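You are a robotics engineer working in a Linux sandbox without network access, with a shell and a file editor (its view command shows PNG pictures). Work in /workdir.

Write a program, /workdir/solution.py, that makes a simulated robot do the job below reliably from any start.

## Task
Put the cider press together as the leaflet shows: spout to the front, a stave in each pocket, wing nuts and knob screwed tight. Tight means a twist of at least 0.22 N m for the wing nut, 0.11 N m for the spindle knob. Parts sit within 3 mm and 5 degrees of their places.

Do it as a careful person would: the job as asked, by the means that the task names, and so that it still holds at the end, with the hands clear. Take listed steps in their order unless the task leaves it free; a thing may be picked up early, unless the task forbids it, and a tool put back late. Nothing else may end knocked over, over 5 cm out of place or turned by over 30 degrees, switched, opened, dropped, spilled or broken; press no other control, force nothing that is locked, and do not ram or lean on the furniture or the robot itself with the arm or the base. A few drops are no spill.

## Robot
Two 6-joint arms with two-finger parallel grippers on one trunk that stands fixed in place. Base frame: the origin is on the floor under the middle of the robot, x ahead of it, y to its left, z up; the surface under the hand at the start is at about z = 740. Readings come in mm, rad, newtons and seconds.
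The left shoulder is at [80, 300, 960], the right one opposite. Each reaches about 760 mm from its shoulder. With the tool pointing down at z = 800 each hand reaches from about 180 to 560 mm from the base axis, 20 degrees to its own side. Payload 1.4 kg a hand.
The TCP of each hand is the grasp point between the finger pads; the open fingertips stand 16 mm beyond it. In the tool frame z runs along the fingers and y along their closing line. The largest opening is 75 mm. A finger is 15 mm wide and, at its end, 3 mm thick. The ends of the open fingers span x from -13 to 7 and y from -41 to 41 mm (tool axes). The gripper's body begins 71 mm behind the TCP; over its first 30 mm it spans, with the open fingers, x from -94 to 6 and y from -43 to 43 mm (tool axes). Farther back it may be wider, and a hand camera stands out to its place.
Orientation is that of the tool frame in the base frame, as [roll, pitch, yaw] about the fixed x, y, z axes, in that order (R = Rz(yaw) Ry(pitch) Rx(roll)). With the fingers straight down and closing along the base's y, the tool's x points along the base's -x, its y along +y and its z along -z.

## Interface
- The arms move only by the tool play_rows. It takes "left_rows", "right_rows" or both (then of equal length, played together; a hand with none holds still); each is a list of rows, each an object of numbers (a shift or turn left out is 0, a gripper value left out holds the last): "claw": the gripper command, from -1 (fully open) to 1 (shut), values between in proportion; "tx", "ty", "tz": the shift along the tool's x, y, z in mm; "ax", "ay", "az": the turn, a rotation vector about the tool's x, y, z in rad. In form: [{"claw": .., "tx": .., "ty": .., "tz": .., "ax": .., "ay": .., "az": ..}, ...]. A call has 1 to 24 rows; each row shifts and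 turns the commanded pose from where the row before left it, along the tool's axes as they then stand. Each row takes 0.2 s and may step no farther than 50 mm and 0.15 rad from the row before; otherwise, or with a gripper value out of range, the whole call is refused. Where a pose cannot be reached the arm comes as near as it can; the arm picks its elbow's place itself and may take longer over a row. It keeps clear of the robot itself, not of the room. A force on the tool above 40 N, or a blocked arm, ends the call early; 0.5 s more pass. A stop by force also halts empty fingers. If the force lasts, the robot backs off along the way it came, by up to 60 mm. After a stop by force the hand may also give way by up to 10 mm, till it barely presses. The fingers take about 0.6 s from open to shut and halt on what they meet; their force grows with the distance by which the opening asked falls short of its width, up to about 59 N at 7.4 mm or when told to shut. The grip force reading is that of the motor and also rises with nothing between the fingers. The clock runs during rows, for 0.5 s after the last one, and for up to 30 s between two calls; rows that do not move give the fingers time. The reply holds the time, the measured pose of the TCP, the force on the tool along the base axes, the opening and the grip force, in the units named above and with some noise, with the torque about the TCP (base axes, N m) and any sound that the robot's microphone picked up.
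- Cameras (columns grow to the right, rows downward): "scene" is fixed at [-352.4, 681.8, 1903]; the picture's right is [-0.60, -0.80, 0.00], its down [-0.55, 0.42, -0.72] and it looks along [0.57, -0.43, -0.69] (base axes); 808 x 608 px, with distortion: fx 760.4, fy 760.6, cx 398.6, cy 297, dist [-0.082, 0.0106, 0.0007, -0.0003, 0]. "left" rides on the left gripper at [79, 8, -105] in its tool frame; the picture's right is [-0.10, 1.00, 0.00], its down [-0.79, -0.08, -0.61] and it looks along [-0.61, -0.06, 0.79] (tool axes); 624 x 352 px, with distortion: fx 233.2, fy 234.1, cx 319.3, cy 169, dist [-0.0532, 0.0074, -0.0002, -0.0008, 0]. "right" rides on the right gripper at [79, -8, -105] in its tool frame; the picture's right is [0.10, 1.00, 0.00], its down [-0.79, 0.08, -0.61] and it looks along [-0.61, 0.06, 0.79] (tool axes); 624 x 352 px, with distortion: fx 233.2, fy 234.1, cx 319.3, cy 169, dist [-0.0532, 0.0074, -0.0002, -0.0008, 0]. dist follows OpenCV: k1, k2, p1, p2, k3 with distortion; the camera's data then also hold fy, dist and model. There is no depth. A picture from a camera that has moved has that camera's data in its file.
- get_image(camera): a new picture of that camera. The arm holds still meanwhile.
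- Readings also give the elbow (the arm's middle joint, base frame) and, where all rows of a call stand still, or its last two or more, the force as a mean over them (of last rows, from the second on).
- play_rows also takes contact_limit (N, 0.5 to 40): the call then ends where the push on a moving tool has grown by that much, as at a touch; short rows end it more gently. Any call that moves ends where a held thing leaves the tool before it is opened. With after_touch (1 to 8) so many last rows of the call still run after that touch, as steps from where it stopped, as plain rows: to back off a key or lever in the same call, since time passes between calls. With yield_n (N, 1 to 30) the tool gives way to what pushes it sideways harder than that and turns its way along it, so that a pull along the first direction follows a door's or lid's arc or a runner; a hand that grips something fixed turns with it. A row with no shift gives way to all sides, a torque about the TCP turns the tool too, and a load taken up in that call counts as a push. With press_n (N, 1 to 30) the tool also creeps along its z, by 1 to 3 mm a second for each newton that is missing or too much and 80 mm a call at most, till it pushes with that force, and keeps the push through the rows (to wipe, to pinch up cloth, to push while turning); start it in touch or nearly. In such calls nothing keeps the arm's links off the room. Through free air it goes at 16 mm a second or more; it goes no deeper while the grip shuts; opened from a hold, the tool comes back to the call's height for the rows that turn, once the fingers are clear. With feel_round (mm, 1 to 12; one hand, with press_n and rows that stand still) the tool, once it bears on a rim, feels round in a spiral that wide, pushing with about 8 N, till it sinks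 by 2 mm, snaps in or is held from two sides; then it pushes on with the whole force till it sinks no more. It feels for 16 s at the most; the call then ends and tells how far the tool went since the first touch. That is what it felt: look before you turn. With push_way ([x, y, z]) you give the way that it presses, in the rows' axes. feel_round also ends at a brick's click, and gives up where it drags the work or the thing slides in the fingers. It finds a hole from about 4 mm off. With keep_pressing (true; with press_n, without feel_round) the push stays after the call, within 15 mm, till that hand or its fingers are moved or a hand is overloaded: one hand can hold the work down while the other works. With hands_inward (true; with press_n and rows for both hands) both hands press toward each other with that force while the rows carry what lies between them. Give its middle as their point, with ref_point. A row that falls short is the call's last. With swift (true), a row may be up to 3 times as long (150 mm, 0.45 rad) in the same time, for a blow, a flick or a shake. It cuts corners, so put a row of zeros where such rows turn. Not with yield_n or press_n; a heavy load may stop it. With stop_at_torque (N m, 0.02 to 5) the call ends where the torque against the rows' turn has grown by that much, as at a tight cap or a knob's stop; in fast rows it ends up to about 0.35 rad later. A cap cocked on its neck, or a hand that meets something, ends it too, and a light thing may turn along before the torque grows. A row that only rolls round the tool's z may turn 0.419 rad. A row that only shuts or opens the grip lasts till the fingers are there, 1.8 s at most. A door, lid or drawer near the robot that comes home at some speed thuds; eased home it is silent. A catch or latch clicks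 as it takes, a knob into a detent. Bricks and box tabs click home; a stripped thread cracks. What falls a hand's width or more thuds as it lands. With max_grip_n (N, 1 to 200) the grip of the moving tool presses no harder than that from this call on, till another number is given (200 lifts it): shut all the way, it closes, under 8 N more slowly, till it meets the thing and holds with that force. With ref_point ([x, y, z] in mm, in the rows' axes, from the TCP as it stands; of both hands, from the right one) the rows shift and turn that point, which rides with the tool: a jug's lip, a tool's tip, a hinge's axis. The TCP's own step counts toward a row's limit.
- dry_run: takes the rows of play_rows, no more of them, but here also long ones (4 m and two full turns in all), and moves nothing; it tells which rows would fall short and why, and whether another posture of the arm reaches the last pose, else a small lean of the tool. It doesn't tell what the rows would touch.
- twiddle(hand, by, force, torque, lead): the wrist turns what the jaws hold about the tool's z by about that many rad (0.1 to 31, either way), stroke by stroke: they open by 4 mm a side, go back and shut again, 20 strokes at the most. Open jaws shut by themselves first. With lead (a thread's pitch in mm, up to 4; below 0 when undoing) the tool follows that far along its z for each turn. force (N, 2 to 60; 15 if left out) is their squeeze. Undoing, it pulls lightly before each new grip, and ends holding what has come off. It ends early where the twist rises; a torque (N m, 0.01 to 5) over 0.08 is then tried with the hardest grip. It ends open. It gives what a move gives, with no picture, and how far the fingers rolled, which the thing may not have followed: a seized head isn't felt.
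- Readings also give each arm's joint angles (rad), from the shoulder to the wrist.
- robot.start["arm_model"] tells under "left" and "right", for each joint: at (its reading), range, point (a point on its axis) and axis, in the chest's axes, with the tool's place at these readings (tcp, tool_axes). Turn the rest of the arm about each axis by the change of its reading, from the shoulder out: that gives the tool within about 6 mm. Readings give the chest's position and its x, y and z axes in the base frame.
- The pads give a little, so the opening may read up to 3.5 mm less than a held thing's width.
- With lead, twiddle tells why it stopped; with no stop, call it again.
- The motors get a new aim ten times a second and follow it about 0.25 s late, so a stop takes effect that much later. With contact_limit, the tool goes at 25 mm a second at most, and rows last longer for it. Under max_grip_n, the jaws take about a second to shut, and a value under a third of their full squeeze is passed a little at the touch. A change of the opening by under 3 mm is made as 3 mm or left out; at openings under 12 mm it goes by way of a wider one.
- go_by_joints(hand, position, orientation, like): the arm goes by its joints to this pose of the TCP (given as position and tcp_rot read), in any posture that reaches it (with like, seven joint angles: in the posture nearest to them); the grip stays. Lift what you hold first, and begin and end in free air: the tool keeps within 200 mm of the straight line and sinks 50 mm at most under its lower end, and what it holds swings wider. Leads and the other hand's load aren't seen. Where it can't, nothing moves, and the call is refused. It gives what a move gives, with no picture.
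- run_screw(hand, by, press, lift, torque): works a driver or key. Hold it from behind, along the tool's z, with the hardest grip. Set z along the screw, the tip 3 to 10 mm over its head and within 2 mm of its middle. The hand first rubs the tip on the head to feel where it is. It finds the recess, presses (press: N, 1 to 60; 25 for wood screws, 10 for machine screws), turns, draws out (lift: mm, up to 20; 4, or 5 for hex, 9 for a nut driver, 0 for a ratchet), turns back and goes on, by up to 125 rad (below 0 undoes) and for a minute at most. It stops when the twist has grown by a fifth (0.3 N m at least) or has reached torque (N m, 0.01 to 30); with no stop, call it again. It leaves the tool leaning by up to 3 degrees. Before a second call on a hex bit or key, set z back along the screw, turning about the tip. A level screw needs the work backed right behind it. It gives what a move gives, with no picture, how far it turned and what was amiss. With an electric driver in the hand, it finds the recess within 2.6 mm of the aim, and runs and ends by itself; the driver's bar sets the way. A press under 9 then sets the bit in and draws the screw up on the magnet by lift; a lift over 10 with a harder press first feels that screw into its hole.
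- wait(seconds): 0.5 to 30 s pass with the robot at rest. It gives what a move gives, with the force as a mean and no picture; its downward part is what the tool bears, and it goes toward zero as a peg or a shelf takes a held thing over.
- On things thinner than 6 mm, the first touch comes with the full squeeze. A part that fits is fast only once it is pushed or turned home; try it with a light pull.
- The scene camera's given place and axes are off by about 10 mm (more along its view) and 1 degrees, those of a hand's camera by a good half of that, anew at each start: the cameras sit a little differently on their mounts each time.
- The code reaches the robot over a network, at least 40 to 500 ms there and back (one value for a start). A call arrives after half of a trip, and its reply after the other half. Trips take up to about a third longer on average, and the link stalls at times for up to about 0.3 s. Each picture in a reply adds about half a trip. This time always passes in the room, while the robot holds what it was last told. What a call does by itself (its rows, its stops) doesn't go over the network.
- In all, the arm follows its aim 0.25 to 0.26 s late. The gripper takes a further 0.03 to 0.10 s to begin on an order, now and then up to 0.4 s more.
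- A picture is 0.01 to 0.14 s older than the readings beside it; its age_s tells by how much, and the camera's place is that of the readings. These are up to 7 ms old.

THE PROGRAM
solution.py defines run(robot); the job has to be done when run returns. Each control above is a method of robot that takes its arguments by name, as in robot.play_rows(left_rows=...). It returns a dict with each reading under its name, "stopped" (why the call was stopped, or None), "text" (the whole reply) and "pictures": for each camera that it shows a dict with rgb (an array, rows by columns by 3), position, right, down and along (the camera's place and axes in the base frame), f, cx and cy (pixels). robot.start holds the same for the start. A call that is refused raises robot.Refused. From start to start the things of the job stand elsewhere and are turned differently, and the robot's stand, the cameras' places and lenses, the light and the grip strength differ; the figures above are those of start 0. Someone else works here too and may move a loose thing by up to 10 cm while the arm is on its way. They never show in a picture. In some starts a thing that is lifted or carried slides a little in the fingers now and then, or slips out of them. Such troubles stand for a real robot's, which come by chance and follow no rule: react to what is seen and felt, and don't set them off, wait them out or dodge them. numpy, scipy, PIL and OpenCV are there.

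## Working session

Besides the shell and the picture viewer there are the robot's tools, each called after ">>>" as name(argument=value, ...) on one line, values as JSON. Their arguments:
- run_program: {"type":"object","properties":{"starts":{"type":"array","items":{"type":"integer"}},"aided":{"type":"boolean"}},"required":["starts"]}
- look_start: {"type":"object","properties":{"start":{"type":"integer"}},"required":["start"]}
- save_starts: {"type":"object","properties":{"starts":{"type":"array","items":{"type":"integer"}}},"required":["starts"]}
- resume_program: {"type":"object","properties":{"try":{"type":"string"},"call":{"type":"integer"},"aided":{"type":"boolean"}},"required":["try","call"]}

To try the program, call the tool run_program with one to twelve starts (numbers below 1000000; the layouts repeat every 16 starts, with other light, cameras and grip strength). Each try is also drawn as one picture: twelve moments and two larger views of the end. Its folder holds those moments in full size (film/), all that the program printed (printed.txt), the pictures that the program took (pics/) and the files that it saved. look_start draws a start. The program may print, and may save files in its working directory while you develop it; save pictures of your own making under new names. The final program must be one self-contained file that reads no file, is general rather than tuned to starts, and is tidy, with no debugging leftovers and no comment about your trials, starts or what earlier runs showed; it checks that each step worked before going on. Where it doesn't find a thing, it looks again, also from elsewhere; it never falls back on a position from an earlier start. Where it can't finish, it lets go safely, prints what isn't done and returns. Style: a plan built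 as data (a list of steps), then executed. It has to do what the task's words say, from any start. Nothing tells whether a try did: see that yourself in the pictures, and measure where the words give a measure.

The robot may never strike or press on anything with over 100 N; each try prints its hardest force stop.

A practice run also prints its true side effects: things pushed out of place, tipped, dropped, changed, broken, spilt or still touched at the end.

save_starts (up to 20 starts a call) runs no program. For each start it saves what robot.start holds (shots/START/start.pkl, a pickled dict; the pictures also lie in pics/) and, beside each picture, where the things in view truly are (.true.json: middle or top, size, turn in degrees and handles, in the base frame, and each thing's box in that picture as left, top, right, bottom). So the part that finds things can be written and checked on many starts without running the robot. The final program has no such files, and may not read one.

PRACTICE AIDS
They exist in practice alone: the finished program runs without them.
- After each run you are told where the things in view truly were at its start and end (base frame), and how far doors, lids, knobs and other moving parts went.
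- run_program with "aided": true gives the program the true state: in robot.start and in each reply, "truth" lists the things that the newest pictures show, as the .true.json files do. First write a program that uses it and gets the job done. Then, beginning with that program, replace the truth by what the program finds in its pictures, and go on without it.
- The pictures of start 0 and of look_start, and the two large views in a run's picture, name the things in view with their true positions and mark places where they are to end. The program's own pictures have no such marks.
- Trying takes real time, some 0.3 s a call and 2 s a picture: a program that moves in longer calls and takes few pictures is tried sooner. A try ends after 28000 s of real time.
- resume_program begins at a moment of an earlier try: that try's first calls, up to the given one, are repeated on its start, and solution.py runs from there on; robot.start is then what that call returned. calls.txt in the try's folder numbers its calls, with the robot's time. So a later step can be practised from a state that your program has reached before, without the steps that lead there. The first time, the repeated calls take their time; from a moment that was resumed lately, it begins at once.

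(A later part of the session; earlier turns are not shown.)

>>> run_program(starts=[148,149,151,156,152,154,150])

```text
start 148: the program ran to its end; ended at 2357 s after 1246 calls; force stops 0; side effects: none; picture: runs/052_start148/film.png
truly, at the start (base frame, mm): juice pan middle [455.0, -368.0, 752.0], turned -85.0 degrees; oak stave middle [401.0, 319.0, 796.0], turned -97.0 degrees; oak stave middle [397.0, 285.0, 796.0], turned -97.0 degrees; oak stave middle [393.0, 251.0, 796.0], turned -97.0 degrees; oak stave middle [389.0, 218.0, 796.0], turned -97.0 degrees; oak stave middle [385.0, 184.0, 796.0], turned -97.0 degrees; oak stave middle [465.0, 294.0, 796.0], turned -97.0 degrees; oak stave middle [461.0, 260.0, 796.0], turned -97.0 degrees; oak stave middle [457.0, 227.0, 796.0], turned -97.0 degrees; oak stave middle [453.0, 193.0, 796.0], turned -97.0 degrees; basket hoop middle [767.0, 160.0, 750.0], turned -170.0 degrees; pressing plate middle [476.0, 422.0, 790.0], turned 54.0 degrees; press yoke middle [655.0, -43.0, 794.0], turned -23.0 degrees; post washer middle [371.0, -24.0, 755.0], turned -78.0 degrees; post washer middle [382.0, -75.0, 755.0], turned -78.0 degrees; hand wheel middle [660.0, -252.0, 746.0], turned 95.0 degrees
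truly, at the end (base frame, mm): juice pan middle [532.0, -49.0, 778.0], turned -90.0 degrees; oak stave middle [554.0, 6.0, 820.0], turned -101.0 degrees; oak stave middle [516.0, -1.0, 820.0], turned -60.0 degrees; oak stave middle [491.0, -30.0, 820.0], turned 159.0 degrees; oak stave middle [587.0, -86.0, 820.0], turned 139.0 degrees; oak stave middle [588.0, -13.0, 820.0], turned -140.0 degrees; oak stave middle [492.0, -69.0, 820.0], turned -159.0 degrees; oak stave middle [516.0, -98.0, 820.0], turned -120.0 degrees; oak stave middle [554.0, -105.0, 820.0], turned -80.0 degrees; oak stave middle [600.0, -50.0, 820.0], turned 179.0 degrees; basket hoop middle [544.0, -50.0, 862.0], turned 172.0 degrees; pressing plate middle [544.0, -49.0, 838.0], turned -3.0 degrees; press yoke middle [546.0, -49.0, 949.0], turned 90.0 degrees; post washer middle [544.0, -152.0, 943.0], turned -101.0 degrees; post washer middle [545.0, 53.0, 943.0], turned -147.0 degrees; hand wheel middle [546.0, -49.0, 984.0], turned 90.0 degrees
step 0 pan done: call 73 (54 calls, 293 s)
step 1 stave done: call 104 (31 calls, 162 s)
step 2 stave done: call 133 (29 calls, 155 s)
step 3 stave done: call 165 (32 calls, 177 s)
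step 4 stave done: call 194 (29 calls, 134 s)
step 5 stave done: call 221 (27 calls, 126 s)
step 6 stave done: call 249 (28 calls, 188 s)
stave: the stave 7 has shifted in the fingers
stave: the stave 7 does not sit right
stave: the stave 7 has moved
step 7 stave done: call 347 (98 calls, 491 s)
step 8 stave done: call 379 (32 calls, 112 s)
step 9 stave done: call 408 (29 calls, 121 s)
step 10 hoop done: call 478 (70 calls, 284 s)
step 11 plate done: call 520 (42 calls, 142 s)
step 12 yoke done: call 557 (37 calls, 159 s)
step 13 washer done: call 586 (29 calls, 137 s)
step 14 washer done: call 616 (30 calls, 128 s)
step 15 nut done: call 788 (172 calls, 666 s)
step 16 nut done: call 1059 (271 calls, 749 s)
step 17 wheel done: call 1085 (26 calls, 79 s)
step 18 knob done: call 1245 (160 calls, 803 s)

start 149: the program ran to its end; ended at 2968 s after 1306 calls; force stops 0; side effects: none; picture: runs/052_start149/film.png
truly, at the start (base frame, mm): juice pan middle [506.0, -291.0, 752.0], turned -73.0 degrees; oak stave middle [440.0, 420.0, 796.0], turned -82.0 degrees; oak stave middle [445.0, 386.0, 796.0], turned -82.0 degrees; oak stave middle [450.0, 352.0, 796.0], turned -82.0 degrees; oak stave middle [455.0, 319.0, 796.0], turned -82.0 degrees; oak stave middle [460.0, 285.0, 796.0], turned -82.0 degrees; oak stave middle [507.0, 412.0, 796.0], turned -82.0 degrees; oak stave middle [512.0, 379.0, 796.0], turned -82.0 degrees; oak stave middle [517.0, 345.0, 796.0], turned -82.0 degrees; oak stave middle [522.0, 312.0, 796.0], turned -82.0 degrees; basket hoop middle [747.0, 327.0, 750.0], turned -85.0 degrees; pressing plate middle [801.0, 493.0, 790.0], turned -81.0 degrees; press yoke middle [754.0, 185.0, 792.0], turned 176.0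 degrees; post washer middle [452.0, 77.0, 755.0], turned -81.0 degrees; post washer middle [460.0, 26.0, 755.0], turned -81.0 degrees; hand wheel middle [732.0, -147.0, 746.0], turned -62.0 degrees
truly, at the end (base frame, mm): juice pan middle [582.0, 100.0, 778.0], turned -90.0 degrees; oak stave middle [604.0, 155.0, 820.0], turned -100.0 degrees; oak stave middle [637.0, 65.0, 820.0], turned 140.0 degrees; oak stave middle [650.0, 100.0, 820.0], turned 0.0 degrees; oak stave middle [637.0, 136.0, 820.0], turned -140.0 degrees; oak stave middle [604.0, 45.0, 820.0], turned -81.0 degrees; oak stave middle [542.0, 119.0, 820.0], turned 160.0 degrees; oak stave middle [567.0, 148.0, 820.0], turned -60.0 degrees; oak stave middle [567.0, 52.0, 820.0], turned -120.0 degrees; oak stave middle [541.0, 81.0, 820.0], turned -160.0 degrees; basket hoop middle [595.0, 101.0, 862.0], turned -87.0 degrees; pressing plate middle [596.0, 99.0, 838.0], turned -136.0 degrees; press yoke middle [595.0, 100.0, 949.0], turned 90.0 degrees; post washer middle [594.0, 202.0, 943.0], turned -111.0 degrees; post washer middle [595.0, -1.0, 943.0], turned 162.0 degrees; hand wheel middle [596.0, 100.0, 984.0], turned 0.0 degrees
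step 0 pan done: call 98 (80 calls, 511 s)
stave: the stave 2 is not where it was
step 1 stave done: call 159 (61 calls, 361 s)
step 2 stave done: call 184 (25 calls, 133 s)
step 3 stave done: call 225 (41 calls, 232 s)
step 4 stave done: call 256 (31 calls, 172 s)
step 5 stave done: call 285 (29 calls, 150 s)
step 6 stave done: call 310 (25 calls, 119 s)
step 7 stave done: call 340 (30 calls, 178 s)
step 8 stave done: call 369 (29 calls, 138 s)
step 9 stave done: call 397 (28 calls, 115 s)
step 10 hoop done: call 449 (52 calls, 250 s)
step 11 plate done: call 498 (49 calls, 208 s)
step 12 yoke done: call 533 (35 calls, 139 s)
step 13 washer done: call 560 (27 calls, 145 s)
step 14 washer done: call 604 (44 calls, 239 s)
step 15 nut done: call 807 (203 calls, 763 s)
nut: the nut 1 is not where it was
step 16 nut done: call 1050 (243 calls, 867 s)
wheel: the wheel has moved
step 17 wheel done: call 1115 (65 calls, 227 s)
step 18 knob done: call 1305 (190 calls, 915 s)

start 151: the program ran to its end; ended at 2618 s after 1093 calls; force stops 0; side effects: none; picture: runs/052_start151/film.png
truly, at the start (base frame, mm): juice pan middle [347.0, -266.0, 752.0], turned -104.0 degrees; oak stave middle [308.0, 471.0, 796.0], turned -88.0 degrees; oak stave middle [309.0, 437.0, 796.0], turned -88.0 degrees; oak stave middle [311.0, 403.0, 796.0], turned -88.0 degrees; oak stave middle [312.0, 369.0, 796.0], turned -88.0 degrees; oak stave middle [313.0, 335.0, 796.0], turned -88.0 degrees; oak stave middle [375.0, 456.0, 796.0], turned -88.0 degrees; oak stave middle [376.0, 422.0, 796.0], turned -88.0 degrees; oak stave middle [377.0, 388.0, 796.0], turned -88.0 degrees; oak stave middle [378.0, 354.0, 796.0], turned -88.0 degrees; basket hoop middle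 [518.0, 473.0, 750.0], turned 175.0 degrees; pressing plate middle [348.0, 632.0, 790.0], turned 144.0 degrees; press yoke middle [619.0, 162.0, 792.0], turned 31.0 degrees; post washer middle [320.0, 178.0, 755.0], turned -86.0 degrees; post washer middle [324.0, 126.0, 755.0], turned -86.0 degrees; hand wheel middle [556.0, -53.0, 746.0], turned -88.0 degrees
truly, at the end (base frame, mm): juice pan middle [433.0, 150.0, 778.0], turned -90.0 degrees; oak stave middle [455.0, 95.0, 820.0], turned -80.0 degrees; oak stave middle [488.0, 114.0, 820.0], turned -40.0 degrees; oak stave middle [454.0, 205.0, 820.0], turned 80.0 degrees; oak stave middle [487.0, 186.0, 820.0], turned -140.0 degrees; oak stave middle [501.0, 150.0, 820.0], turned 180.0 degrees; oak stave middle [416.0, 199.0, 820.0], turned -60.0 degrees; oak stave middle [417.0, 101.0, 820.0], turned -120.0 degrees; oak stave middle [392.0, 169.0, 820.0], turned -19.0 degrees; oak stave middle [392.0, 131.0, 820.0], turned -159.0 degrees; basket hoop middle [445.0, 151.0, 862.0], turned -141.0 degrees; pressing plate middle [445.0, 150.0, 838.0], turned 85.0 degrees; press yoke middle [445.0, 150.0, 949.0], turned -90.0 degrees; post washer middle [445.0, 48.0, 943.0], turned 134.0 degrees; post washer middle [445.0, 253.0, 943.0], turned -90.0 degrees; hand wheel middle [445.0, 150.0, 984.0], turned -91.0 degrees
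step 0 pan done: call 80 (61 calls, 369 s)
step 1 stave done: call 108 (28 calls, 203 s)
step 2 stave done: call 135 (27 calls, 164 s)
step 3 stave done: call 166 (31 calls, 187 s)
step 4 stave done: call 192 (26 calls, 118 s)
step 5 stave done: call 218 (26 calls, 127 s)
step 6 stave done: call 249 (31 calls, 152 s)
step 7 stave done: call 281 (32 calls, 161 s)
step 8 stave done: call 311 (30 calls, 126 s)
step 9 stave done: call 337 (26 calls, 117 s)
step 10 hoop done: call 412 (75 calls, 373 s)
step 11 plate done: call 451 (39 calls, 159 s)
step 12 yoke done: call 486 (35 calls, 169 s)
step 13 washer done: call 527 (41 calls, 308 s)
step 14 washer done: call 554 (27 calls, 127 s)
step 15 nut done: call 689 (135 calls, 674 s)
step 16 nut done: call 899 (210 calls, 1027 s)
step 17 wheel done: call 938 (39 calls, 142 s)
step 18 knob done: call 1092 (154 calls, 935 s)

start 156: the program ran to its end; ended at 2229 s after 1125 calls; force stops 0; side effects: none; picture: runs/052_start156/film.png
truly, at the start (base frame, mm): juice pan middle [407.0, -220.0, 752.0], turned -93.0 degrees; oak stave middle [398.0, 405.0, 796.0], turned -91.0 degrees; oak stave middle [397.0, 371.0, 796.0], turned -91.0 degrees; oak stave middle [396.0, 337.0, 796.0], turned -91.0 degrees; oak stave middle [396.0, 303.0, 796.0], turned -91.0 degrees; oak stave middle [395.0, 269.0, 796.0], turned -91.0 degrees; oak stave middle [464.0, 387.0, 796.0], turned -91.0 degrees; oak stave middle [463.0, 353.0, 796.0], turned -91.0 degrees; oak stave middle [462.0, 319.0, 796.0], turned -91.0 degrees; oak stave middle [461.0, 285.0, 796.0], turned -91.0 degrees; basket hoop middle [659.0, 259.0, 750.0], turned 41.0 degrees; pressing plate middle [490.0, 490.0, 790.0], turned 174.0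 degrees; press yoke middle [714.0, -24.0, 791.0], turned 14.0 degrees; hand wheel middle [592.0, -207.0, 746.0], turned -83.0 degrees; wing nut middle [360.0, 156.0, 749.0], turned -36.0 degrees; wing nut middle [360.0, -48.0, 751.0], turned -66.0 degrees
truly, at the end (base frame, mm): juice pan middle [483.0, 51.0, 778.0], turned -89.0 degrees; oak stave middle [504.0, 106.0, 820.0], turned -100.0 degrees; oak stave middle [506.0, -4.0, 820.0], turned -80.0 degrees; oak stave middle [551.0, 51.0, 820.0], turned -180.0 degrees; oak stave middle [538.0, 15.0, 820.0], turned 140.0 degrees; oak stave middle [538.0, 88.0, 820.0], turned -140.0 degrees; oak stave middle [443.0, 31.0, 820.0], turned -159.0 degrees; oak stave middle [468.0, 2.0, 820.0], turned -119.0 degrees; basket hoop middle [496.0, 51.0, 862.0], turned 54.0 degrees; pressing plate middle [495.0, 51.0, 838.0], turned 117.0 degrees; press yoke middle [495.0, 50.0, 949.0], turned 90.0 degrees; post washer middle [467.0, -138.0, 741.0], turned -98.0 degrees; post washer middle [496.0, 152.0, 943.0], turned -72.0 degrees; hand wheel middle [495.0, 51.0, 984.0], turned 0.0 degrees; wing nut middle [495.0, -52.0, 953.0], turned -142.0 degrees; wing nut middle [495.0, 152.0, 956.0], turned -123.0 degrees
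step 0 pan done: call 52 (34 calls, 174 s)
step 1 stave done: call 84 (32 calls, 156 s)
step 2 stave done: call 112 (28 calls, 130 s)
step 3 stave done: call 139 (27 calls, 117 s)
step 4 stave done: call 175 (36 calls, 168 s)
step 5 stave done: call 207 (32 calls, 179 s)
step 6 stave done: call 233 (26 calls, 100 s)
step 7 stave done: call 259 (26 calls, 119 s)
step 8 stave done: call 285 (26 calls, 123 s)
step 9 stave done: call 311 (26 calls, 114 s)
step 10 hoop done: call 375 (64 calls, 320 s)
step 11 plate done: call 413 (38 calls, 157 s)
step 12 yoke done: call 461 (48 calls, 261 s)
step 13 washer done: call 491 (30 calls, 153 s)
step 14 washer done: call 515 (24 calls, 117 s)
step 15 nut done: call 666 (151 calls, 635 s)
step 16 nut done: call 940 (274 calls, 906 s)
step 17 wheel done: call 974 (34 calls, 110 s)
step 18 knob done: call 1123 (149 calls, 774 s)

start 152: the program ran to its end; ended at 2440 s after 1204 calls; force stops 0; side effects: none; picture: runs/052_start152/film.png
truly, at the start (base frame, mm): juice pan middle [410.0, -226.0, 752.0], turned -81.0 degrees; oak stave middle [333.0, 405.0, 796.0], turned -89.0 degrees; oak stave middle [334.0, 371.0, 796.0], turned -89.0 degrees; oak stave middle [334.0, 337.0, 796.0], turned -89.0 degrees; oak stave middle [335.0, 303.0, 796.0], turned -89.0 degrees; oak stave middle [335.0, 269.0, 796.0], turned -89.0 degrees; oak stave middle [400.0, 389.0, 796.0], turned -89.0 degrees; oak stave middle [400.0, 355.0, 796.0], turned -89.0 degrees; oak stave middle [401.0, 321.0, 796.0], turned -89.0 degrees; oak stave middle [401.0, 287.0, 796.0], turned -89.0 degrees; basket hoop middle [565.0, 359.0, 750.0], turned -113.0 degrees; pressing plate middle [477.0, 557.0, 790.0], turned -158.0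 degrees; press yoke middle [713.0, 161.0, 791.0], turned 146.0 degrees; post washer middle [342.0, 110.0, 755.0], turned -103.0 degrees; post washer middle [330.0, 60.0, 755.0], turned -103.0 degrees; hand wheel middle [613.0, -140.0, 746.0], turned 61.0 degrees
truly, at the end (base frame, mm): juice pan middle [483.0, 99.0, 778.0], turned -90.0 degrees; oak stave middle [538.0, 63.0, 820.0], turned 139.0 degrees; oak stave middle [505.0, 154.0, 820.0], turned 79.0 degrees; oak stave middle [538.0, 135.0, 820.0], turned -140.0 degrees; oak stave middle [551.0, 98.0, 820.0], turned 179.0 degrees; oak stave middle [467.0, 148.0, 820.0], turned -61.0 degrees; oak stave middle [505.0, 44.0, 820.0], turned -81.0 degrees; oak stave middle [467.0, 51.0, 820.0], turned -119.0 degrees; oak stave middle [442.0, 119.0, 820.0], turned 160.0 degrees; oak stave middle [442.0, 80.0, 820.0], turned -160.0 degrees; basket hoop middle [495.0, 99.0, 862.0], turned -168.0 degrees; pressing plate middle [495.0, 100.0, 838.0], turned 131.0 degrees; press yoke middle [495.0, 99.0, 949.0], turned 90.0 degrees; post washer middle [495.0, -1.0, 943.0], turned -98.0 degrees; post washer middle [496.0, 202.0, 943.0], turned -142.0 degrees; hand wheel middle [496.0, 99.0, 984.0], turned 90.0 degrees
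pan: the pan is not where it was
step 0 pan done: call 86 (67 calls, 454 s)
step 1 stave done: call 116 (30 calls, 221 s)
step 2 stave done: call 148 (32 calls, 193 s)
step 3 stave done: call 176 (28 calls, 169 s)
step 4 stave done: call 202 (26 calls, 111 s)
step 5 stave done: call 229 (27 calls, 141 s)
step 6 stave done: call 257 (28 calls, 119 s)
step 7 stave done: call 289 (32 calls, 137 s)
step 8 stave done: call 316 (27 calls, 121 s)
step 9 stave done: call 341 (25 calls, 96 s)
hoop: the hand is held back on its way to the hoop
step 10 hoop done: call 429 (88 calls, 389 s)
step 11 plate done: call 539 (110 calls, 427 s)
step 12 yoke done: call 582 (43 calls, 166 s)
step 13 washer done: call 611 (29 calls, 128 s)
step 14 washer done: call 637 (26 calls, 111 s)
step 15 nut done: call 778 (141 calls, 582 s)
step 16 nut done: call 978 (200 calls, 601 s)
step 17 wheel done: call 1042 (64 calls, 221 s)
step 18 knob done: call 1202 (160 calls, 887 s)

start 154: the program ran to its end; ended at 2268 s after 1076 calls; force stops 0; side effects: none; picture: runs/052_start154/film.png
truly, at the start (base frame, mm): juice pan middle [365.0, -324.0, 752.0], turned -90.0 degrees; oak stave middle [314.0, 321.0, 796.0], turned -90.0 degrees; oak stave middle [314.0, 287.0, 796.0], turned -90.0 degrees; oak stave middle [314.0, 253.0, 796.0], turned -90.0 degrees; oak stave middle [314.0, 219.0, 796.0], turned -90.0 degrees; oak stave middle [313.0, 185.0, 796.0], turned -90.0 degrees; oak stave middle [380.0, 303.0, 796.0], turned -90.0 degrees; oak stave middle [380.0, 269.0, 796.0], turned -90.0 degrees; oak stave middle [380.0, 235.0, 796.0], turned -90.0 degrees; oak stave middle [380.0, 201.0, 796.0], turned -90.0 degrees; basket hoop middle [534.0, 262.0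, 750.0], turned -96.0 degrees; pressing plate middle [549.0, 430.0, 790.0], turned 133.0 degrees; press yoke middle [673.0, 54.0, 791.0], turned 93.0 degrees; post washer middle [300.0, 6.0, 755.0], turned -74.0 degrees; post washer middle [314.0, -44.0, 755.0], turned -74.0 degrees; hand wheel middle [548.0, -225.0, 746.0], turned -107.0 degrees
truly, at the end (base frame, mm): juice pan middle [433.0, 0.0, 778.0], turned -90.0 degrees; oak stave middle [501.0, 1.0, 820.0], turned -180.0 degrees; oak stave middle [487.0, 37.0, 820.0], turned 40.0 degrees; oak stave middle [488.0, -36.0, 820.0], turned -40.0 degrees; oak stave middle [417.0, 49.0, 820.0], turned 120.0 degrees; oak stave middle [417.0, -49.0, 820.0], turned -120.0 degrees; oak stave middle [392.0, 19.0, 820.0], turned -19.0 degrees; oak stave middle [392.0, -19.0, 820.0], turned -160.0 degrees; oak stave middle [454.0, 55.0, 820.0], turned -99.0 degrees; oak stave middle [455.0, -55.0, 820.0], turned -80.0 degrees; basket hoop middle [444.0, 0.0, 862.0], turned -80.0 degrees; pressing plate middle [445.0, 0.0, 838.0], turned 87.0 degrees; press yoke middle [445.0, 0.0, 949.0], turned 90.0 degrees; post washer middle [446.0, 102.0, 943.0], turned 21.0 degrees; post washer middle [445.0, -102.0, 943.0], turned -117.0 degrees; hand wheel middle [445.0, -1.0, 984.0], turned -89.0 degrees
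pan: the pan is not where it was
step 0 pan done: call 66 (46 calls, 312 s)
step 1 stave done: call 97 (31 calls, 174 s)
step 2 stave done: call 130 (33 calls, 179 s)
step 3 stave done: call 158 (28 calls, 152 s)
step 4 stave done: call 189 (31 calls, 181 s)
step 5 stave done: call 216 (27 calls, 177 s)
step 6 stave done: call 252 (36 calls, 170 s)
step 7 stave done: call 281 (29 calls, 137 s)
step 8 stave done: call 306 (25 calls, 92 s)
step 9 stave done: call 334 (28 calls, 114 s)
step 10 hoop done: call 408 (74 calls, 315 s)
step 11 plate done: call 447 (39 calls, 168 s)
step 12 yoke done: call 479 (32 calls, 145 s)
step 13 washer done: call 509 (30 calls, 165 s)
step 14 washer done: call 538 (29 calls, 147 s)
nut: the nut 1 has slipped out of the fingers
step 15 nut done: call 730 (192 calls, 820 s)
step 16 nut done: call 875 (145 calls, 512 s)
step 17 wheel done: call 909 (34 calls, 97 s)
step 18 knob done: call 1074 (165 calls, 848 s)

start 150: the program ran to its end; ended at 2572 s after 1181 calls; force stops 0; side effects: none; picture: runs/052_start150/film.png
truly, at the start (base frame, mm): juice pan middle [461.0, -327.0, 752.0], turned 0.0 degrees; oak stave middle [328.0, 405.0, 796.0], turned -81.0 degrees; oak stave middle [334.0, 372.0, 796.0], turned -81.0 degrees; oak stave middle [339.0, 338.0, 796.0], turned -81.0 degrees; oak stave middle [345.0, 305.0, 796.0], turned -81.0 degrees; oak stave middle [350.0, 271.0, 796.0], turned -81.0 degrees; oak stave middle [396.0, 399.0, 796.0], turned -81.0 degrees; oak stave middle [402.0, 366.0, 796.0], turned -81.0 degrees; oak stave middle [407.0, 332.0, 796.0], turned -81.0 degrees; oak stave middle [413.0, 298.0, 796.0], turned -81.0 degrees; basket hoop middle [540.0, 323.0, 750.0], turned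 -168.0 degrees; pressing plate middle [576.0, 521.0, 790.0], turned -13.0 degrees; press yoke middle [631.0, 81.0, 775.0], turned -24.0 degrees; post washer middle [347.0, 68.0, 755.0], turned -69.0 degrees; post washer middle [366.0, 20.0, 755.0], turned -69.0 degrees; hand wheel middle [617.0, -122.0, 746.0], turned -90.0 degrees
truly, at the end (base frame, mm): juice pan middle [482.0, 99.0, 778.0], turned -90.0 degrees; oak stave middle [537.0, 63.0, 820.0], turned 140.0 degrees; oak stave middle [537.0, 135.0, 820.0], turned -140.0 degrees; oak stave middle [550.0, 99.0, 820.0], turned 180.0 degrees; oak stave middle [466.0, 147.0, 820.0], turned -60.0 degrees; oak stave middle [467.0, 50.0, 820.0], turned -119.0 degrees; oak stave middle [504.0, 154.0, 820.0], turned -100.0 degrees; oak stave middle [442.0, 118.0, 820.0], turned 161.0 degrees; oak stave middle [443.0, 80.0, 820.0], turned -160.0 degrees; oak stave middle [504.0, 44.0, 820.0], turned -79.0 degrees; basket hoop middle [495.0, 100.0, 863.0], turned -154.0 degrees; pressing plate middle [495.0, 99.0, 838.0], turned -98.0 degrees; press yoke middle [495.0, 101.0, 949.0], turned 90.0 degrees; post washer middle [496.0, 202.0, 943.0], turned 81.0 degrees; post washer middle [495.0, -2.0, 943.0], turned -89.0 degrees; hand wheel middle [495.0, 101.0, 984.0], turned -90.0 degrees
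pan: the pan is not where it was
pan: the pan is not where it was
step 0 pan done: call 113 (94 calls, 581 s)
step 1 stave done: call 145 (32 calls, 231 s)
step 2 stave done: call 175 (30 calls, 183 s)
step 3 stave done: call 204 (29 calls, 125 s)
step 4 stave done: call 232 (28 calls, 172 s)
step 5 stave done: call 263 (31 calls, 131 s)
step 6 stave done: call 296 (33 calls, 151 s)
step 7 stave done: call 321 (25 calls, 100 s)
step 8 stave done: call 352 (31 calls, 149 s)
step 9 stave done: call 377 (25 calls, 116 s)
step 10 hoop done: call 448 (71 calls, 329 s)
hoop: the hand is held back on its way to the hoop
step 11 plate done: call 510 (62 calls, 259 s)
step 12 yoke done: call 545 (35 calls, 170 s)
step 13 washer done: call 569 (24 calls, 155 s)
step 14 washer done: call 595 (26 calls, 122 s)
step 15 nut done: call 753 (158 calls, 638 s)
step 16 nut done: call 980 (227 calls, 691 s)
step 17 wheel done: call 1018 (38 calls, 153 s)
step 18 knob done: call 1180 (162 calls, 981 s)
```

```bash
cd /workdir; grep -h CHECKPOINT runs/052_start156/log.txt | sed -n '1p;$p'; for s in 148 149 150 151 152 154 156; do grep -h CHECKPOINT runs/052_start$s/log.txt | sed -n '1p;$p' | tr '\n' ' '; grep -c leant runs/052_start$s/log.txt; done; cat dev/lg.sh; W=170 dev/lg.sh 052:156 461 516 | grep -vE "lag"
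```

```text
18|290s CHECKPOINT 0  rss 562 cpu 61
1123|5105s CHECKPOINT 19  rss 562 cpu 317
19|309s CHECKPOINT 0  rss 566 cpu 70 1245|5416s CHECKPOINT 19  rss 566 cpu 364 0
18|331s CHECKPOINT 0  rss 558 cpu 70 1305|6193s CHECKPOINT 19  rss 558 cpu 402 0
19|326s CHECKPOINT 0  rss 543 cpu 68 1180|5762s CHECKPOINT 19  rss 543 cpu 412 0
19|302s CHECKPOINT 0  rss 561 cpu 63 1092|5938s CHECKPOINT 19  rss 561 cpu 506 0
19|327s CHECKPOINT 0  rss 558 cpu 69 1202|5601s CHECKPOINT 19  rss 558 cpu 392 0
20|297s CHECKPOINT 0  rss 569 cpu 60 1074|5203s CHECKPOINT 19  rss 569 cpu 359 0
18|290s CHECKPOINT 0  rss 562 cpu 61 1123|5105s CHECKPOINT 19  rss 562 cpu 317 0
#!/bin/bash
# lg.sh RUN FROM TO [all]: the log between two calls
f=$(ls -d /workdir/runs/${1/:/_start}*|head -1)/log.txt
awk -F'|' -v a=$2 -v b=$3 '$1>=a && $1<=b' $f | grep -v "seen 0 " | sed 's/|[0-9]*s */ /; s/  */ /g; s/\[ /[/g; s/ \]/]/g' | cut -c1-${W:-200}
461 wait 0 {'seconds': 0.5} l [469.1 118.9 1063.2] F[0.1 0.2 -0.5] T[-0.02, 0.0, 0.01] w75.0 r [500. -17.9 975.7] F[0.7 0.5 -1.4] T[-0.07, 0.02, -0.02] w63.7
461 CHECKPOINT 13 rss 562 cpu 227
461 FETCH washer 1 left w 25 tilt 20 at [334.8 35.5 754.1]
461 travel left
462 play 24 l [291.3 40.5 988.3] F[2.8 -3. 2.8] T[-0.01, 0.02, -0.09] w34.6
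463 play 11 l [317.9 30.2 820.9] F[-0.5 -0.1 1.3] T[0.07, 0.03, 0.0] w34.6
464 L base ok sup 0.70 seen 305 sur 6 [-0.1 -0. 0.2] [0.1 -0.3 0.]
464 L yoke ok sup 0.52 seen 24 sur 1 [0.2 -0.1 0.2] [0. 0. 0.]
464 L pan ok sup 0.46 seen 338 sur 4 [0.2 -0.2 0.3] [-0.1 0. 0.1]
464 L rest ok sup 0.75 seen 220 sur 2 [0.4 0. -0.1] [0. -0.1 0.1]
464 L washer 1 ok sup 0.64 seen 70 sur 2 [-0.1 -0.1 0.8] [0.4 0.3 0.]
465 play 4 l [322. 29.5 791.7] F[0.1 1. 1.1] T[0.0, 0.02, -0.02] w34.6
466 L base ok sup 0.68 seen 273 sur 7 [0.1 0.2 -0.4] [0.1 -0.2 0.]
466 L pan ok sup 0.49 seen 244 sur 4 [0.1 -0.2 0.4] [-0. 0.1 0.]
466 L rest ok sup 0.75 seen 239 sur 2 [0.3 0.1 -0.3] [-0. -0.2 -0.1]
466 L washer 1 ok sup 0.69 seen 73 sur 6 [-0.3 0. 0.5] [0.6 2. -0.1]
467 play 4 l [327.3 29.2 769.6] F[-0.3 1.1 0.6] T[0.01, -0.01, 0.04] w34.6
468 play 1 l [328.3 27.8 770.5] F[-1.9 2.9 1.3] T[0.03, 0.05, -0.03] w34.6
469 play 1 l [327.1 28.9 768.8] F[-2.5 3.7 1.3] T[-0.02, -0.02, -0.04] w34.6
470 play 1 l [329.1 28.2 769.9] F[-2. 1.6 -0.1] T[0.0, -0.02, 0.0] w34.6
471 play 1 l [329.4 27.7 770.1] F[0.3 -0.5 0.3] T[0.0, 0.02, 0.01] w23.0
472 play 4 l [329.4 28.1 789.2] F[-0.1 -0.3 -0.5] T[-0.01, -0.04, -0.04] w23.0
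473 L base ok sup 0.69 seen 277 sur 8 [0.2 -0.2 -0.1] [0.1 -0.3 -0.]
473 L pan NO sup 0.43 seen 283 sur 6 [-0.2 -0.4 0.6] [-0. 0. 0.1]
473 L rest ok sup 0.75 seen 273 sur 2 [0.2 -0.3 -0.] [-0.1 -0.2 0.1]
473 L washer 1 ok sup 0.67 seen 63 sur 2 [0.8 -0.3 -0.5] [0.1 0.8 -0.4]
473 hold washer 1 left True [1.1 0. 0.4] [0.1 0.8 0.1]
473 PUT washer 1 base [0. 102. 210.6] yaw 0 tilt 21 drop 9
473 travel left
474 play 24 l [493.5 153.5 993.2] F[0.6 0.1 -0.3] T[0.01, -0.02, 0.01] w23.0
475 play 1 l [493.6 152.7 993.3] F[-1. 0.2 -0.6] T[-0.01, 0.04, 0.03] w23.0
476 L yoke ok sup 0.71 seen 465 sur 6 [0.3 -0.3 -0.3] [-0.2 -0.6 0.]
476 L base ok sup 0.70 seen 171 sur 7 [0.6 -0.1 -0.4] [-0. -0.1 0.2]
476 L washer 1 ok sup 0.71 seen 64 sur 2 [-0.4 0. 0.3] [1. 0.5 -0.1]
476 hold washer 1 left True [0. -0.1 -0.] [-0.4 0.3 0.2]
477 play 4 l [491.3 151.6 974.8] F[2.1 -1.4 1.3] T[0.03, 0.03, -0.02] w23.0
478 L yoke ok sup 0.71 seen 479 sur 4 [0.4 0.1 0.3] [-0.2 -0.3 -0.]
478 L pan ok sup 0.48 seen 170 sur 2 [0.2 -0.5 -0.2] [-0.1 -0. 0.1]
478 L base ok sup 0.69 seen 204 sur 3 [-0.1 0.4 0.] [0. 0.1 0.1]
478 L washer 1 ok sup 0.70 seen 64 sur 0 [-0. 0.1 0.] [-0.2 0.3 -0.2]
478 hold washer 1 left True [0. -0. -0.] [-0.3 0.4 0.2]
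479 play 9 r [412.5 27.4 1010.2] F[-0.5 -0.2 -0.1] T[-0.02, 0.02, -0.04] w74.6
480 R yoke ok sup 0.70 seen 435 sur 3 [-0.2 -0.7 -0.6] [0. 0. 0.1]
480 R rack ok sup 0.81 seen 33 sur 0 [0.1 0.3 0.3] [0.1 -0. -0.]
480 R base ok sup 0.84 seen 14 sur 1 [-0.2 0.1 0.] [0. 0. 0.]
480 R washer 1 NO sup 0.00 seen 5 sur 0
480 hold washer 1 right False [0. -0.1 -0.] [-0.3 0.4 0.2]
481 play 24 r [408.3 43.7 1028.8] F[-0.2 -0.4 -2.8] T[0.04, -0.03, 0.06] w74.6
482 play 6 r [405.2 44. 989.6] F[0.6 -0.5 0.7] T[-0.03, -0.01, 0.01] w74.6
483 play 3 r [404.6 42.4 987.2] F[0. -1.1 0.5] T[0.03, -0.01, 0.0] w74.6
484 R yoke ok sup 0.64 seen 439 sur 2 [-0.2 -0.1 -0.8] [0. -0. 0.]
484 R base ok sup 0.81 seen 77 sur 8 [0.4 -0. 0.6] [-0. -0. 0.]
484 R washer 1 ok sup 0.67 seen 17 sur 2 [0.4 0. -0.8] [0.1 -0.1 0.]
484 hold washer 1 right True [-0.3 -0.1 0.6] [-0.3 0.2 0.3]
485 play 2 l [489.6 150.6 974.3] F[0. -0.5 -0.2] T[0.01, -0.01, -0.03] w23.0
486 play 6 l [491.2 151.2 967.5] F[2.2 -0.5 1.4] T[-0.02, 0.05, -0.03] w23.0
486 off washer 1 [0.4 -1.2 1.1] [-0.2 -0.1 -0.1]
486 off washer 1 [0.4 -1.2 1.1] [-0.2 -0.1 -0.1]
487 R yoke ok sup 0.64 seen 441 sur 1 [-0.1 0. -0.1] [-0. 0.1 0.]
487 R base ok sup 0.79 seen 73 sur 5 [0.2 -0. 0.3] [-0. 0. 0.]
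487 R washer 1 ok sup 0.72 seen 13 sur 2 [-0.6 0.5 0.3] [0.1 0.1 0.1]
487 hold washer 1 right True [-0.2 -0. 0.4] [-0.3 0.3 0.3]
487 off washer 1 [0.1 -1. 1.4] [-0.2 -0. -0.1]
488 play 2 l [491.4 151.2 968.9] F[-1.6 0.5 0.] T[-0.02, -0.01, 0.0] w50.0
489 play 6 l [482.9 154.4 1019.6] F[-0.4 0.2 -1.2] T[-0.02, 0.0, -0.03] w50.0
490 L yoke ok sup 0.69 seen 430 sur 2 [0.3 0.4 0.1] [-0.1 -0.2 -0.]
490 L base ok sup 0.66 seen 150 sur 5 [-0. 0.2 0.3] [-0.1 -0. 0.]
490 L pan NO sup 0.43 seen 98 sur 1 [-0.1 -0.1 -0.] [-0. 0. 0.1]
490 L hoop ok sup 0.75 seen 183 sur 3 [-0.3 0.7 0.2] [0. 0.2 -0.1]
490 L washer 1 ok sup 0.78 seen 53 sur 2 [0.1 -0.9 0.5] [0.2 0.4 0.2]
490 off washer 1 [0.3 -1. -8.9] [0.1 0.2 0.]
491 wait 0 {'seconds': 0.5} l [482.9 154.3 1019.5] F[-0.9 0.1 -0.2] T[0.04, -0.04, -0.03] w50.0 r [404.6 42.4 987.2] F[0.1 -0.2 -0.3] T[0.01, -0.02, 0.03] w74.6
491 CHECKPOINT 14 rss 562 cpu 244
491 FETCH washer 2 right w 25 tilt 30 at [337.2 87.4 754.1]
491 travel right
492 play 13 r [320.7 67.8 808.8] F[-1.5 -1.5 0.2] T[-0.02, 0.05, -0.01] w34.0
493 R base ok sup 0.69 seen 397 sur 7 [0.4 -1. -0.3] [-0. -0.2 -0.1]
493 R yoke ok sup 0.61 seen 79 sur 3 [-0.5 -0.3 -0.4] [0. -0.2 0.1]
493 R pan ok sup 0.45 seen 421 sur 16 [1. -0.3 0.2] [-0. 0. 0.2]
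493 R rest ok sup 0.75 seen 255 sur 3 [0.2 0.4 -0.3] [-0.1 -0.2 -0.]
493 R washer 2 ok sup 0.73 seen 64 sur 3 [-0.2 -0.3 0.4] [0.5 -1. 0.]
494 play 4 r [328.3 71.2 781.3] F[0.8 1.9 0.6] T[-0.09, 0.01, 0.0] w34.0
495 R base ok sup 0.69 seen 398 sur 10 [0.7 -0.3 0.1] [0. -0.4 -0.1]
495 R pan NO sup 0.45 seen 410 sur 11 [0.7 -0.1 0.2] [-0. 0.1 0.2]
495 R yoke ok sup 0.60 seen 20 sur 0 [-0.1 0. -0.1] [-0. -0. 0.]
495 R hoop ok sup 0.88 seen 64 sur 2 [-0.1 -0.2 -0.3] [0.1 -0.2 -0.1]
495 R rest ok sup 0.75 seen 275 sur 3 [0.4 0.1 -0.] [-0.1 -0.1 0.1]
495 R washer 2 ok sup 0.67 seen 68 sur 1 [-0.1 -0.1 0.5] [0.3 -0.7 -0.]
496 play 3 r [332.2 72.4 761.2] F[-0.3 -0.3 0.5] T[0.02, 0.02, -0.01] w34.0
497 play 1 r [333.3 73.9 762.1] F[1.6 1.1 -2.2] T[0.07, -0.03, -0.06] w34.0
498 play 1 r [333.9 75.3 761.9] F[0.3 0.8 -0.1] T[-0.03, 0.03, 0.01] w23.0
499 play 4 r [334. 76.5 780.6] F[0.6 0.2 -1.4] T[0.02, 0.01, 0.02] w23.0
500 R base ok sup 0.66 seen 382 sur 13 [0.5 -0.3 0.1] [-0. -0.4 -0.]
500 R pan ok sup 0.46 seen 442 sur 10 [0.7 -0.1 0.2] [-0.1 0. 0.2]
500 R washer 2 ok sup 0.83 seen 58 sur 4 [0.5 0.3 -0.2] [-1.1 1.3 -0.1]
500 hold washer 2 right True [1.2 -0. -0.2] [0.4 1.5 -0.5]
500 PUT washer 2 base [0. -102. 210.6] yaw 15 tilt 32 drop 9
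500 travel right
501 play 19 r [493.4 -64.5 990.] F[-1.8 -1.9 -0.9] T[0.01, -0.03, -0.03] w23.0
502 R base ok sup 0.61 seen 155 sur 8 [0.4 1.3 -0.4] [0.3 -0.2 -0.]
502 R yoke ok sup 0.73 seen 333 sur 6 [0.4 -0.4 0.1] [0.2 0. 0.2]
502 R washer 2 ok sup 0.82 seen 58 sur 2 [0.3 0.3 -0.3] [-0.3 0.6 0.1]
502 hold washer 2 right True [-0.1 0. 0.2] [-0. 0.4 -0.]
503 play 4 r [492. -63.1 969.4] F[2. 0.1 0.2] T[-0.02, 0.02, 0.01] w23.0
504 R yoke ok sup 0.71 seen 287 sur 3 [0.4 0. 0.6] [0. -0.1 0.1]
504 R pan ok sup 0.49 seen 98 sur 2 [-0.5 -0.6 0.1] [-0.1 0.1 -0.]
504 R base ok sup 0.61 seen 176 sur 3 [-0.3 0.3 -0.] [0.1 0.1 0.1]
504 R washer 2 ok sup 0.71 seen 58 sur 1 [0.2 0.1 -0.1] [-0.3 0.3 -0.1]
504 hold washer 2 right True [-0.1 0. 0.2] [0. 0.6 -0.]
505 play 18 l [358.8 -15.9 1014.1] F[1.3 -0.6 0.8] T[-0.03, 0.0, 0.04] w75.0
506 L yoke ok sup 0.64 seen 433 sur 1 [0.1 -0. -0.1] [-0.1 -0. 0.]
506 L base ok sup 0.77 seen 31 sur 0 [-0.3 -0.2 0.] [-0. 0. -0.]
506 L washer 2 NO sup 0.00 seen 4 sur 0
506 hold washer 2 left False [-0.1 0. 0.2] [0. 0.6 -0.]
507 play 18 l [588. 63.8 998.5] F[-1.7 0. -0.2] T[0.01, -0.02, -0.01] w75.0
508 L yoke ok sup 0.61 seen 497 sur 2 [0. -0.1 -0.6] [-0.1 0.2 -0.]
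508 L base ok sup 0.83 seen 39 sur 1 [-0.1 0.3 -0.1] [0.1 -0. -0.]
508 L washer 2 ok sup 0.79 seen 26 sur 3 [0.5 0.3 -0.6] [-0.7 0.3 0.]
508 hold washer 2 left True [-0.4 0.1 0.8] [0.1 0.8 -0.2]
509 play 2 r [493. -63.2 968.4] F[0.9 -0.2 -0.3] T[0.0, 0.01, 0.01] w23.0
510 play 7 r [493.3 -63.8 956.8] F[1.6 1.7 1.7] T[-0.06, 0.05, -0.02] w22.9
510 off washer 2 [0.3 -0.8 -2.6] [-0. 0.1 -0.]
510 off washer 2 [0.3 -0.8 -2.6] [-0. 0.1 -0.]
511 L yoke ok sup 0.61 seen 479 sur 0 [-0. -0.1 -0.] [-0. 0.1 -0.]
511 L base ok sup 0.88 seen 33 sur 2 [0.1 0.4 -0.2] [0.1 -0. -0.]
511 L washer 2 ok sup 0.78 seen 13 sur 1 [-0.2 -0.1 0.6] [0. -0.1 -0.]
511 hold washer 2 left True [-0.3 0. 0.5] [0.2 0.7 -0.1]
511 off washer 2 [0.1 -0.9 -2.] [0. 0. -0.1]
512 play 2 r [493.9 -63.9 958.1] F[5.8 3. 2.] T[-0.08, 0.07, -0.02] w49.9
513 play 6 r [484.7 -74.3 1005.3] F[0.2 0.3 -0.4] T[0.01, -0.05, -0.02] w49.9
514 R base ok sup 0.62 seen 144 sur 7 [0.3 -0.7 0.7] [0.1 0.1 -0.]
514 R yoke ok sup 0.74 seen 261 sur 2 [-0.2 0.2 0.2] [-0. -0.2 -0.1]
514 R hoop ok sup 0.76 seen 178 sur 10 [-0.4 -1.1 -0.4] [-0.2 0.1 0.6]
514 R washer 2 ok sup 0.66 seen 51 sur 4 [-0. -0.4 0.6] [1.4 1.2 0.7]
514 off washer 2 [0.4 -0.2 -8.9] [0.6 0.5 0.1]
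515 wait 0 {'seconds': 0.5} l [588.2 63.8 998.5] F[-1.3 0.8 0.] T[-0.01, -0.02, 0.04] w75.0 r [484.7 -74.4 1005.4] F[-1.2 0.3 -1.2] T[-0.02, -0.02, -0.04] w49.9
515 CHECKPOINT 15 rss 562 cpu 253
515 FETCH nut 2 left w 45 tilt 25 at [360.5 -45.2 740.]
516 play 19 r [295.3 -352. 1087.9] F[-0.2 0.1 0.2] T[0.0, -0.06, 0.06] w49.9
516 travel left
```

View /workdir/runs/052_start156/film.png

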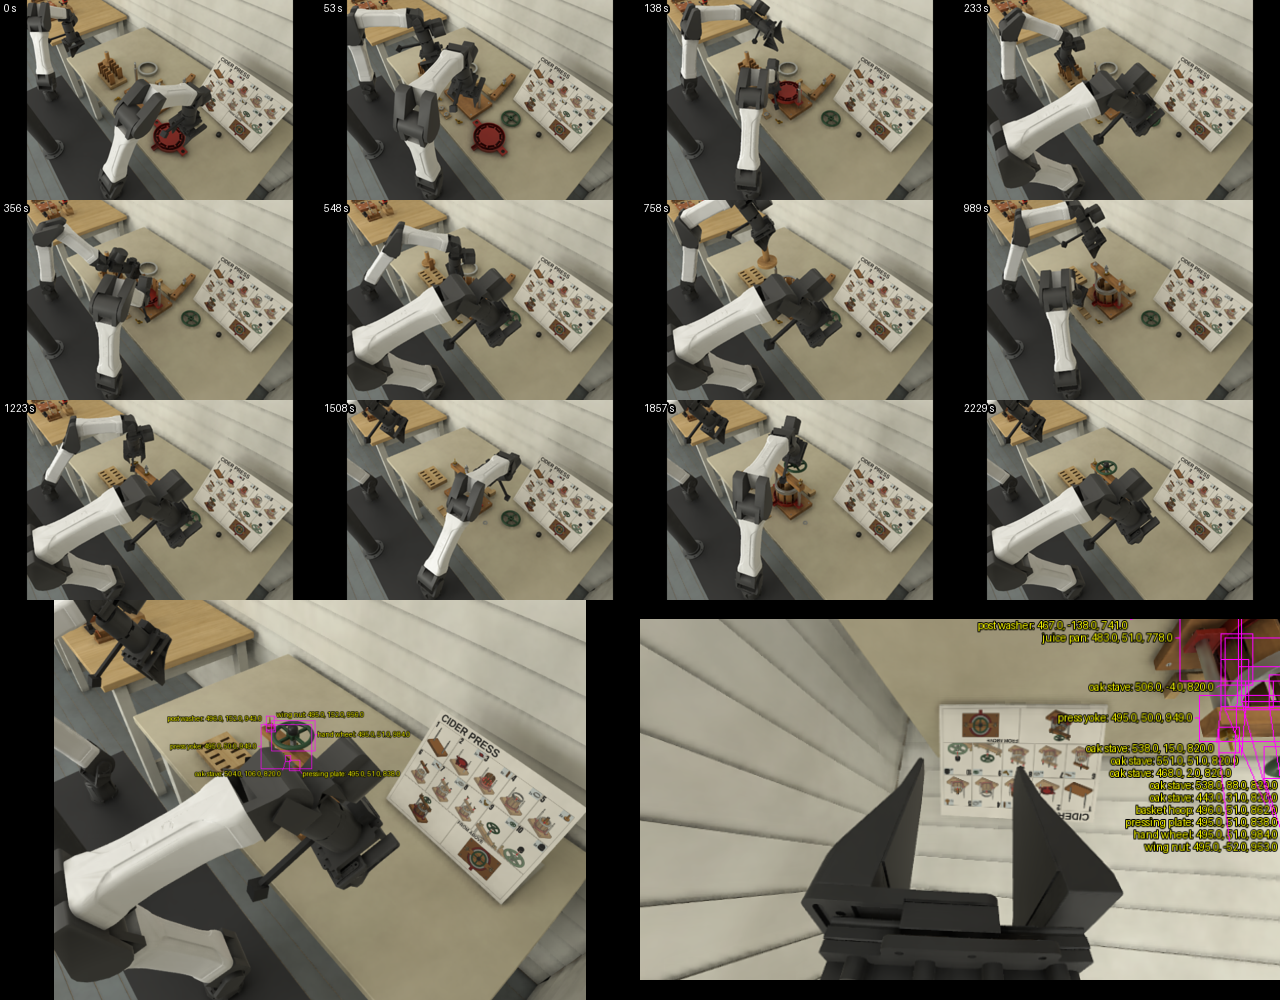

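```bash
cd /workdir; cat dev/near.py | head -30; grep -n "washer 2" runs/052_start156/log.txt | sed 's/  */ /g' | awk -F'[:|]' '$2>510' | cut -c1-140 | head -40; python dev/near.py 052:156 "washer 2" 504 508 511 514
```

```text
"""python dev/near.py RUN name calls...: zoom on a thing, raw and with the belief."""
import sys;sys.path.insert(0,'/workdir/dev')
from show import *
run,name=sys.argv[1:3];ims=[];labs=[];R=int(os.environ.get('R',40));k=320/(2*R)
for a in sys.argv[3:]:
    n=int(a.rstrip('rb'));d,B=shot(run,n);sh=B.shapes(d['cam']+' camera');pic=Picture(d['pic'])
    if os.path.exists(f'{rundir(run)}/p{n:04d}.pkl') and not os.environ.get('PRIOR'):
        P=pickle.load(open(f'{rundir(run)}/p{n:04d}.pkl','rb'))[1];sh={m:(sh[m][0] if m in sh else shape_of(m),p) for m,p in P.items()}
    c=np.clip(pic.project(apply(sh[name][1],sh[name][0].middle)),R,pic.size-R-1).astype(int);crop=(c[0]-R,c[1]-R,c[0]+R,c[1]+R)
    for raw in ((1,0) if a.endswith('b') else (a.endswith('r'),)):
        ims.append(draw({} if raw else sh,pic,d['cam']!='scene',k,crop,r=6));labs.append(f"{n} {d['cam']}")
sheet(ims,min(len(ims),int(os.environ.get('COLS',4))),'/workdir/view/a.png',1,labs)
1351:511|2670s L washer 2 ok sup 0.78 seen 13 sur 1 [-0.2 -0.1 0.6] [ 0. -0.1 -0. ]
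1352:511|2670s hold washer 2 left True [-0.3 0. 0.5] [ 0.2 0.7 -0.1]
1353:511|2670s off washer 2 [ 0.1 -0.9 -2. ] [ 0. 0. -0.1]
1359:514|2677s R washer 2 ok sup 0.66 seen 51 sur 4 [-0. -0.4 0.6] [1.4 1.2 0.7]
1360:514|2677s off washer 2 [ 0.4 -0.2 -8.9] [0.6 0.5 0.1]
1640:678|3371s L washer 2 ok sup 0.57 seen 17 sur 7 [ 0.3 -0. -0.6] [-1.8 -0.1 -0.4]
1645:680|3376s L washer 2 NO sup 0.60 seen 7 sur 0 [ 0.1 0. -0.1] [-0.1 -0.2 0. ]
1696:706|3480s L washer 2 NO sup 0.22 seen 33 sur 3 [-0. 0.1 -0.4] [-0.7 -0.1 -0.2]
```

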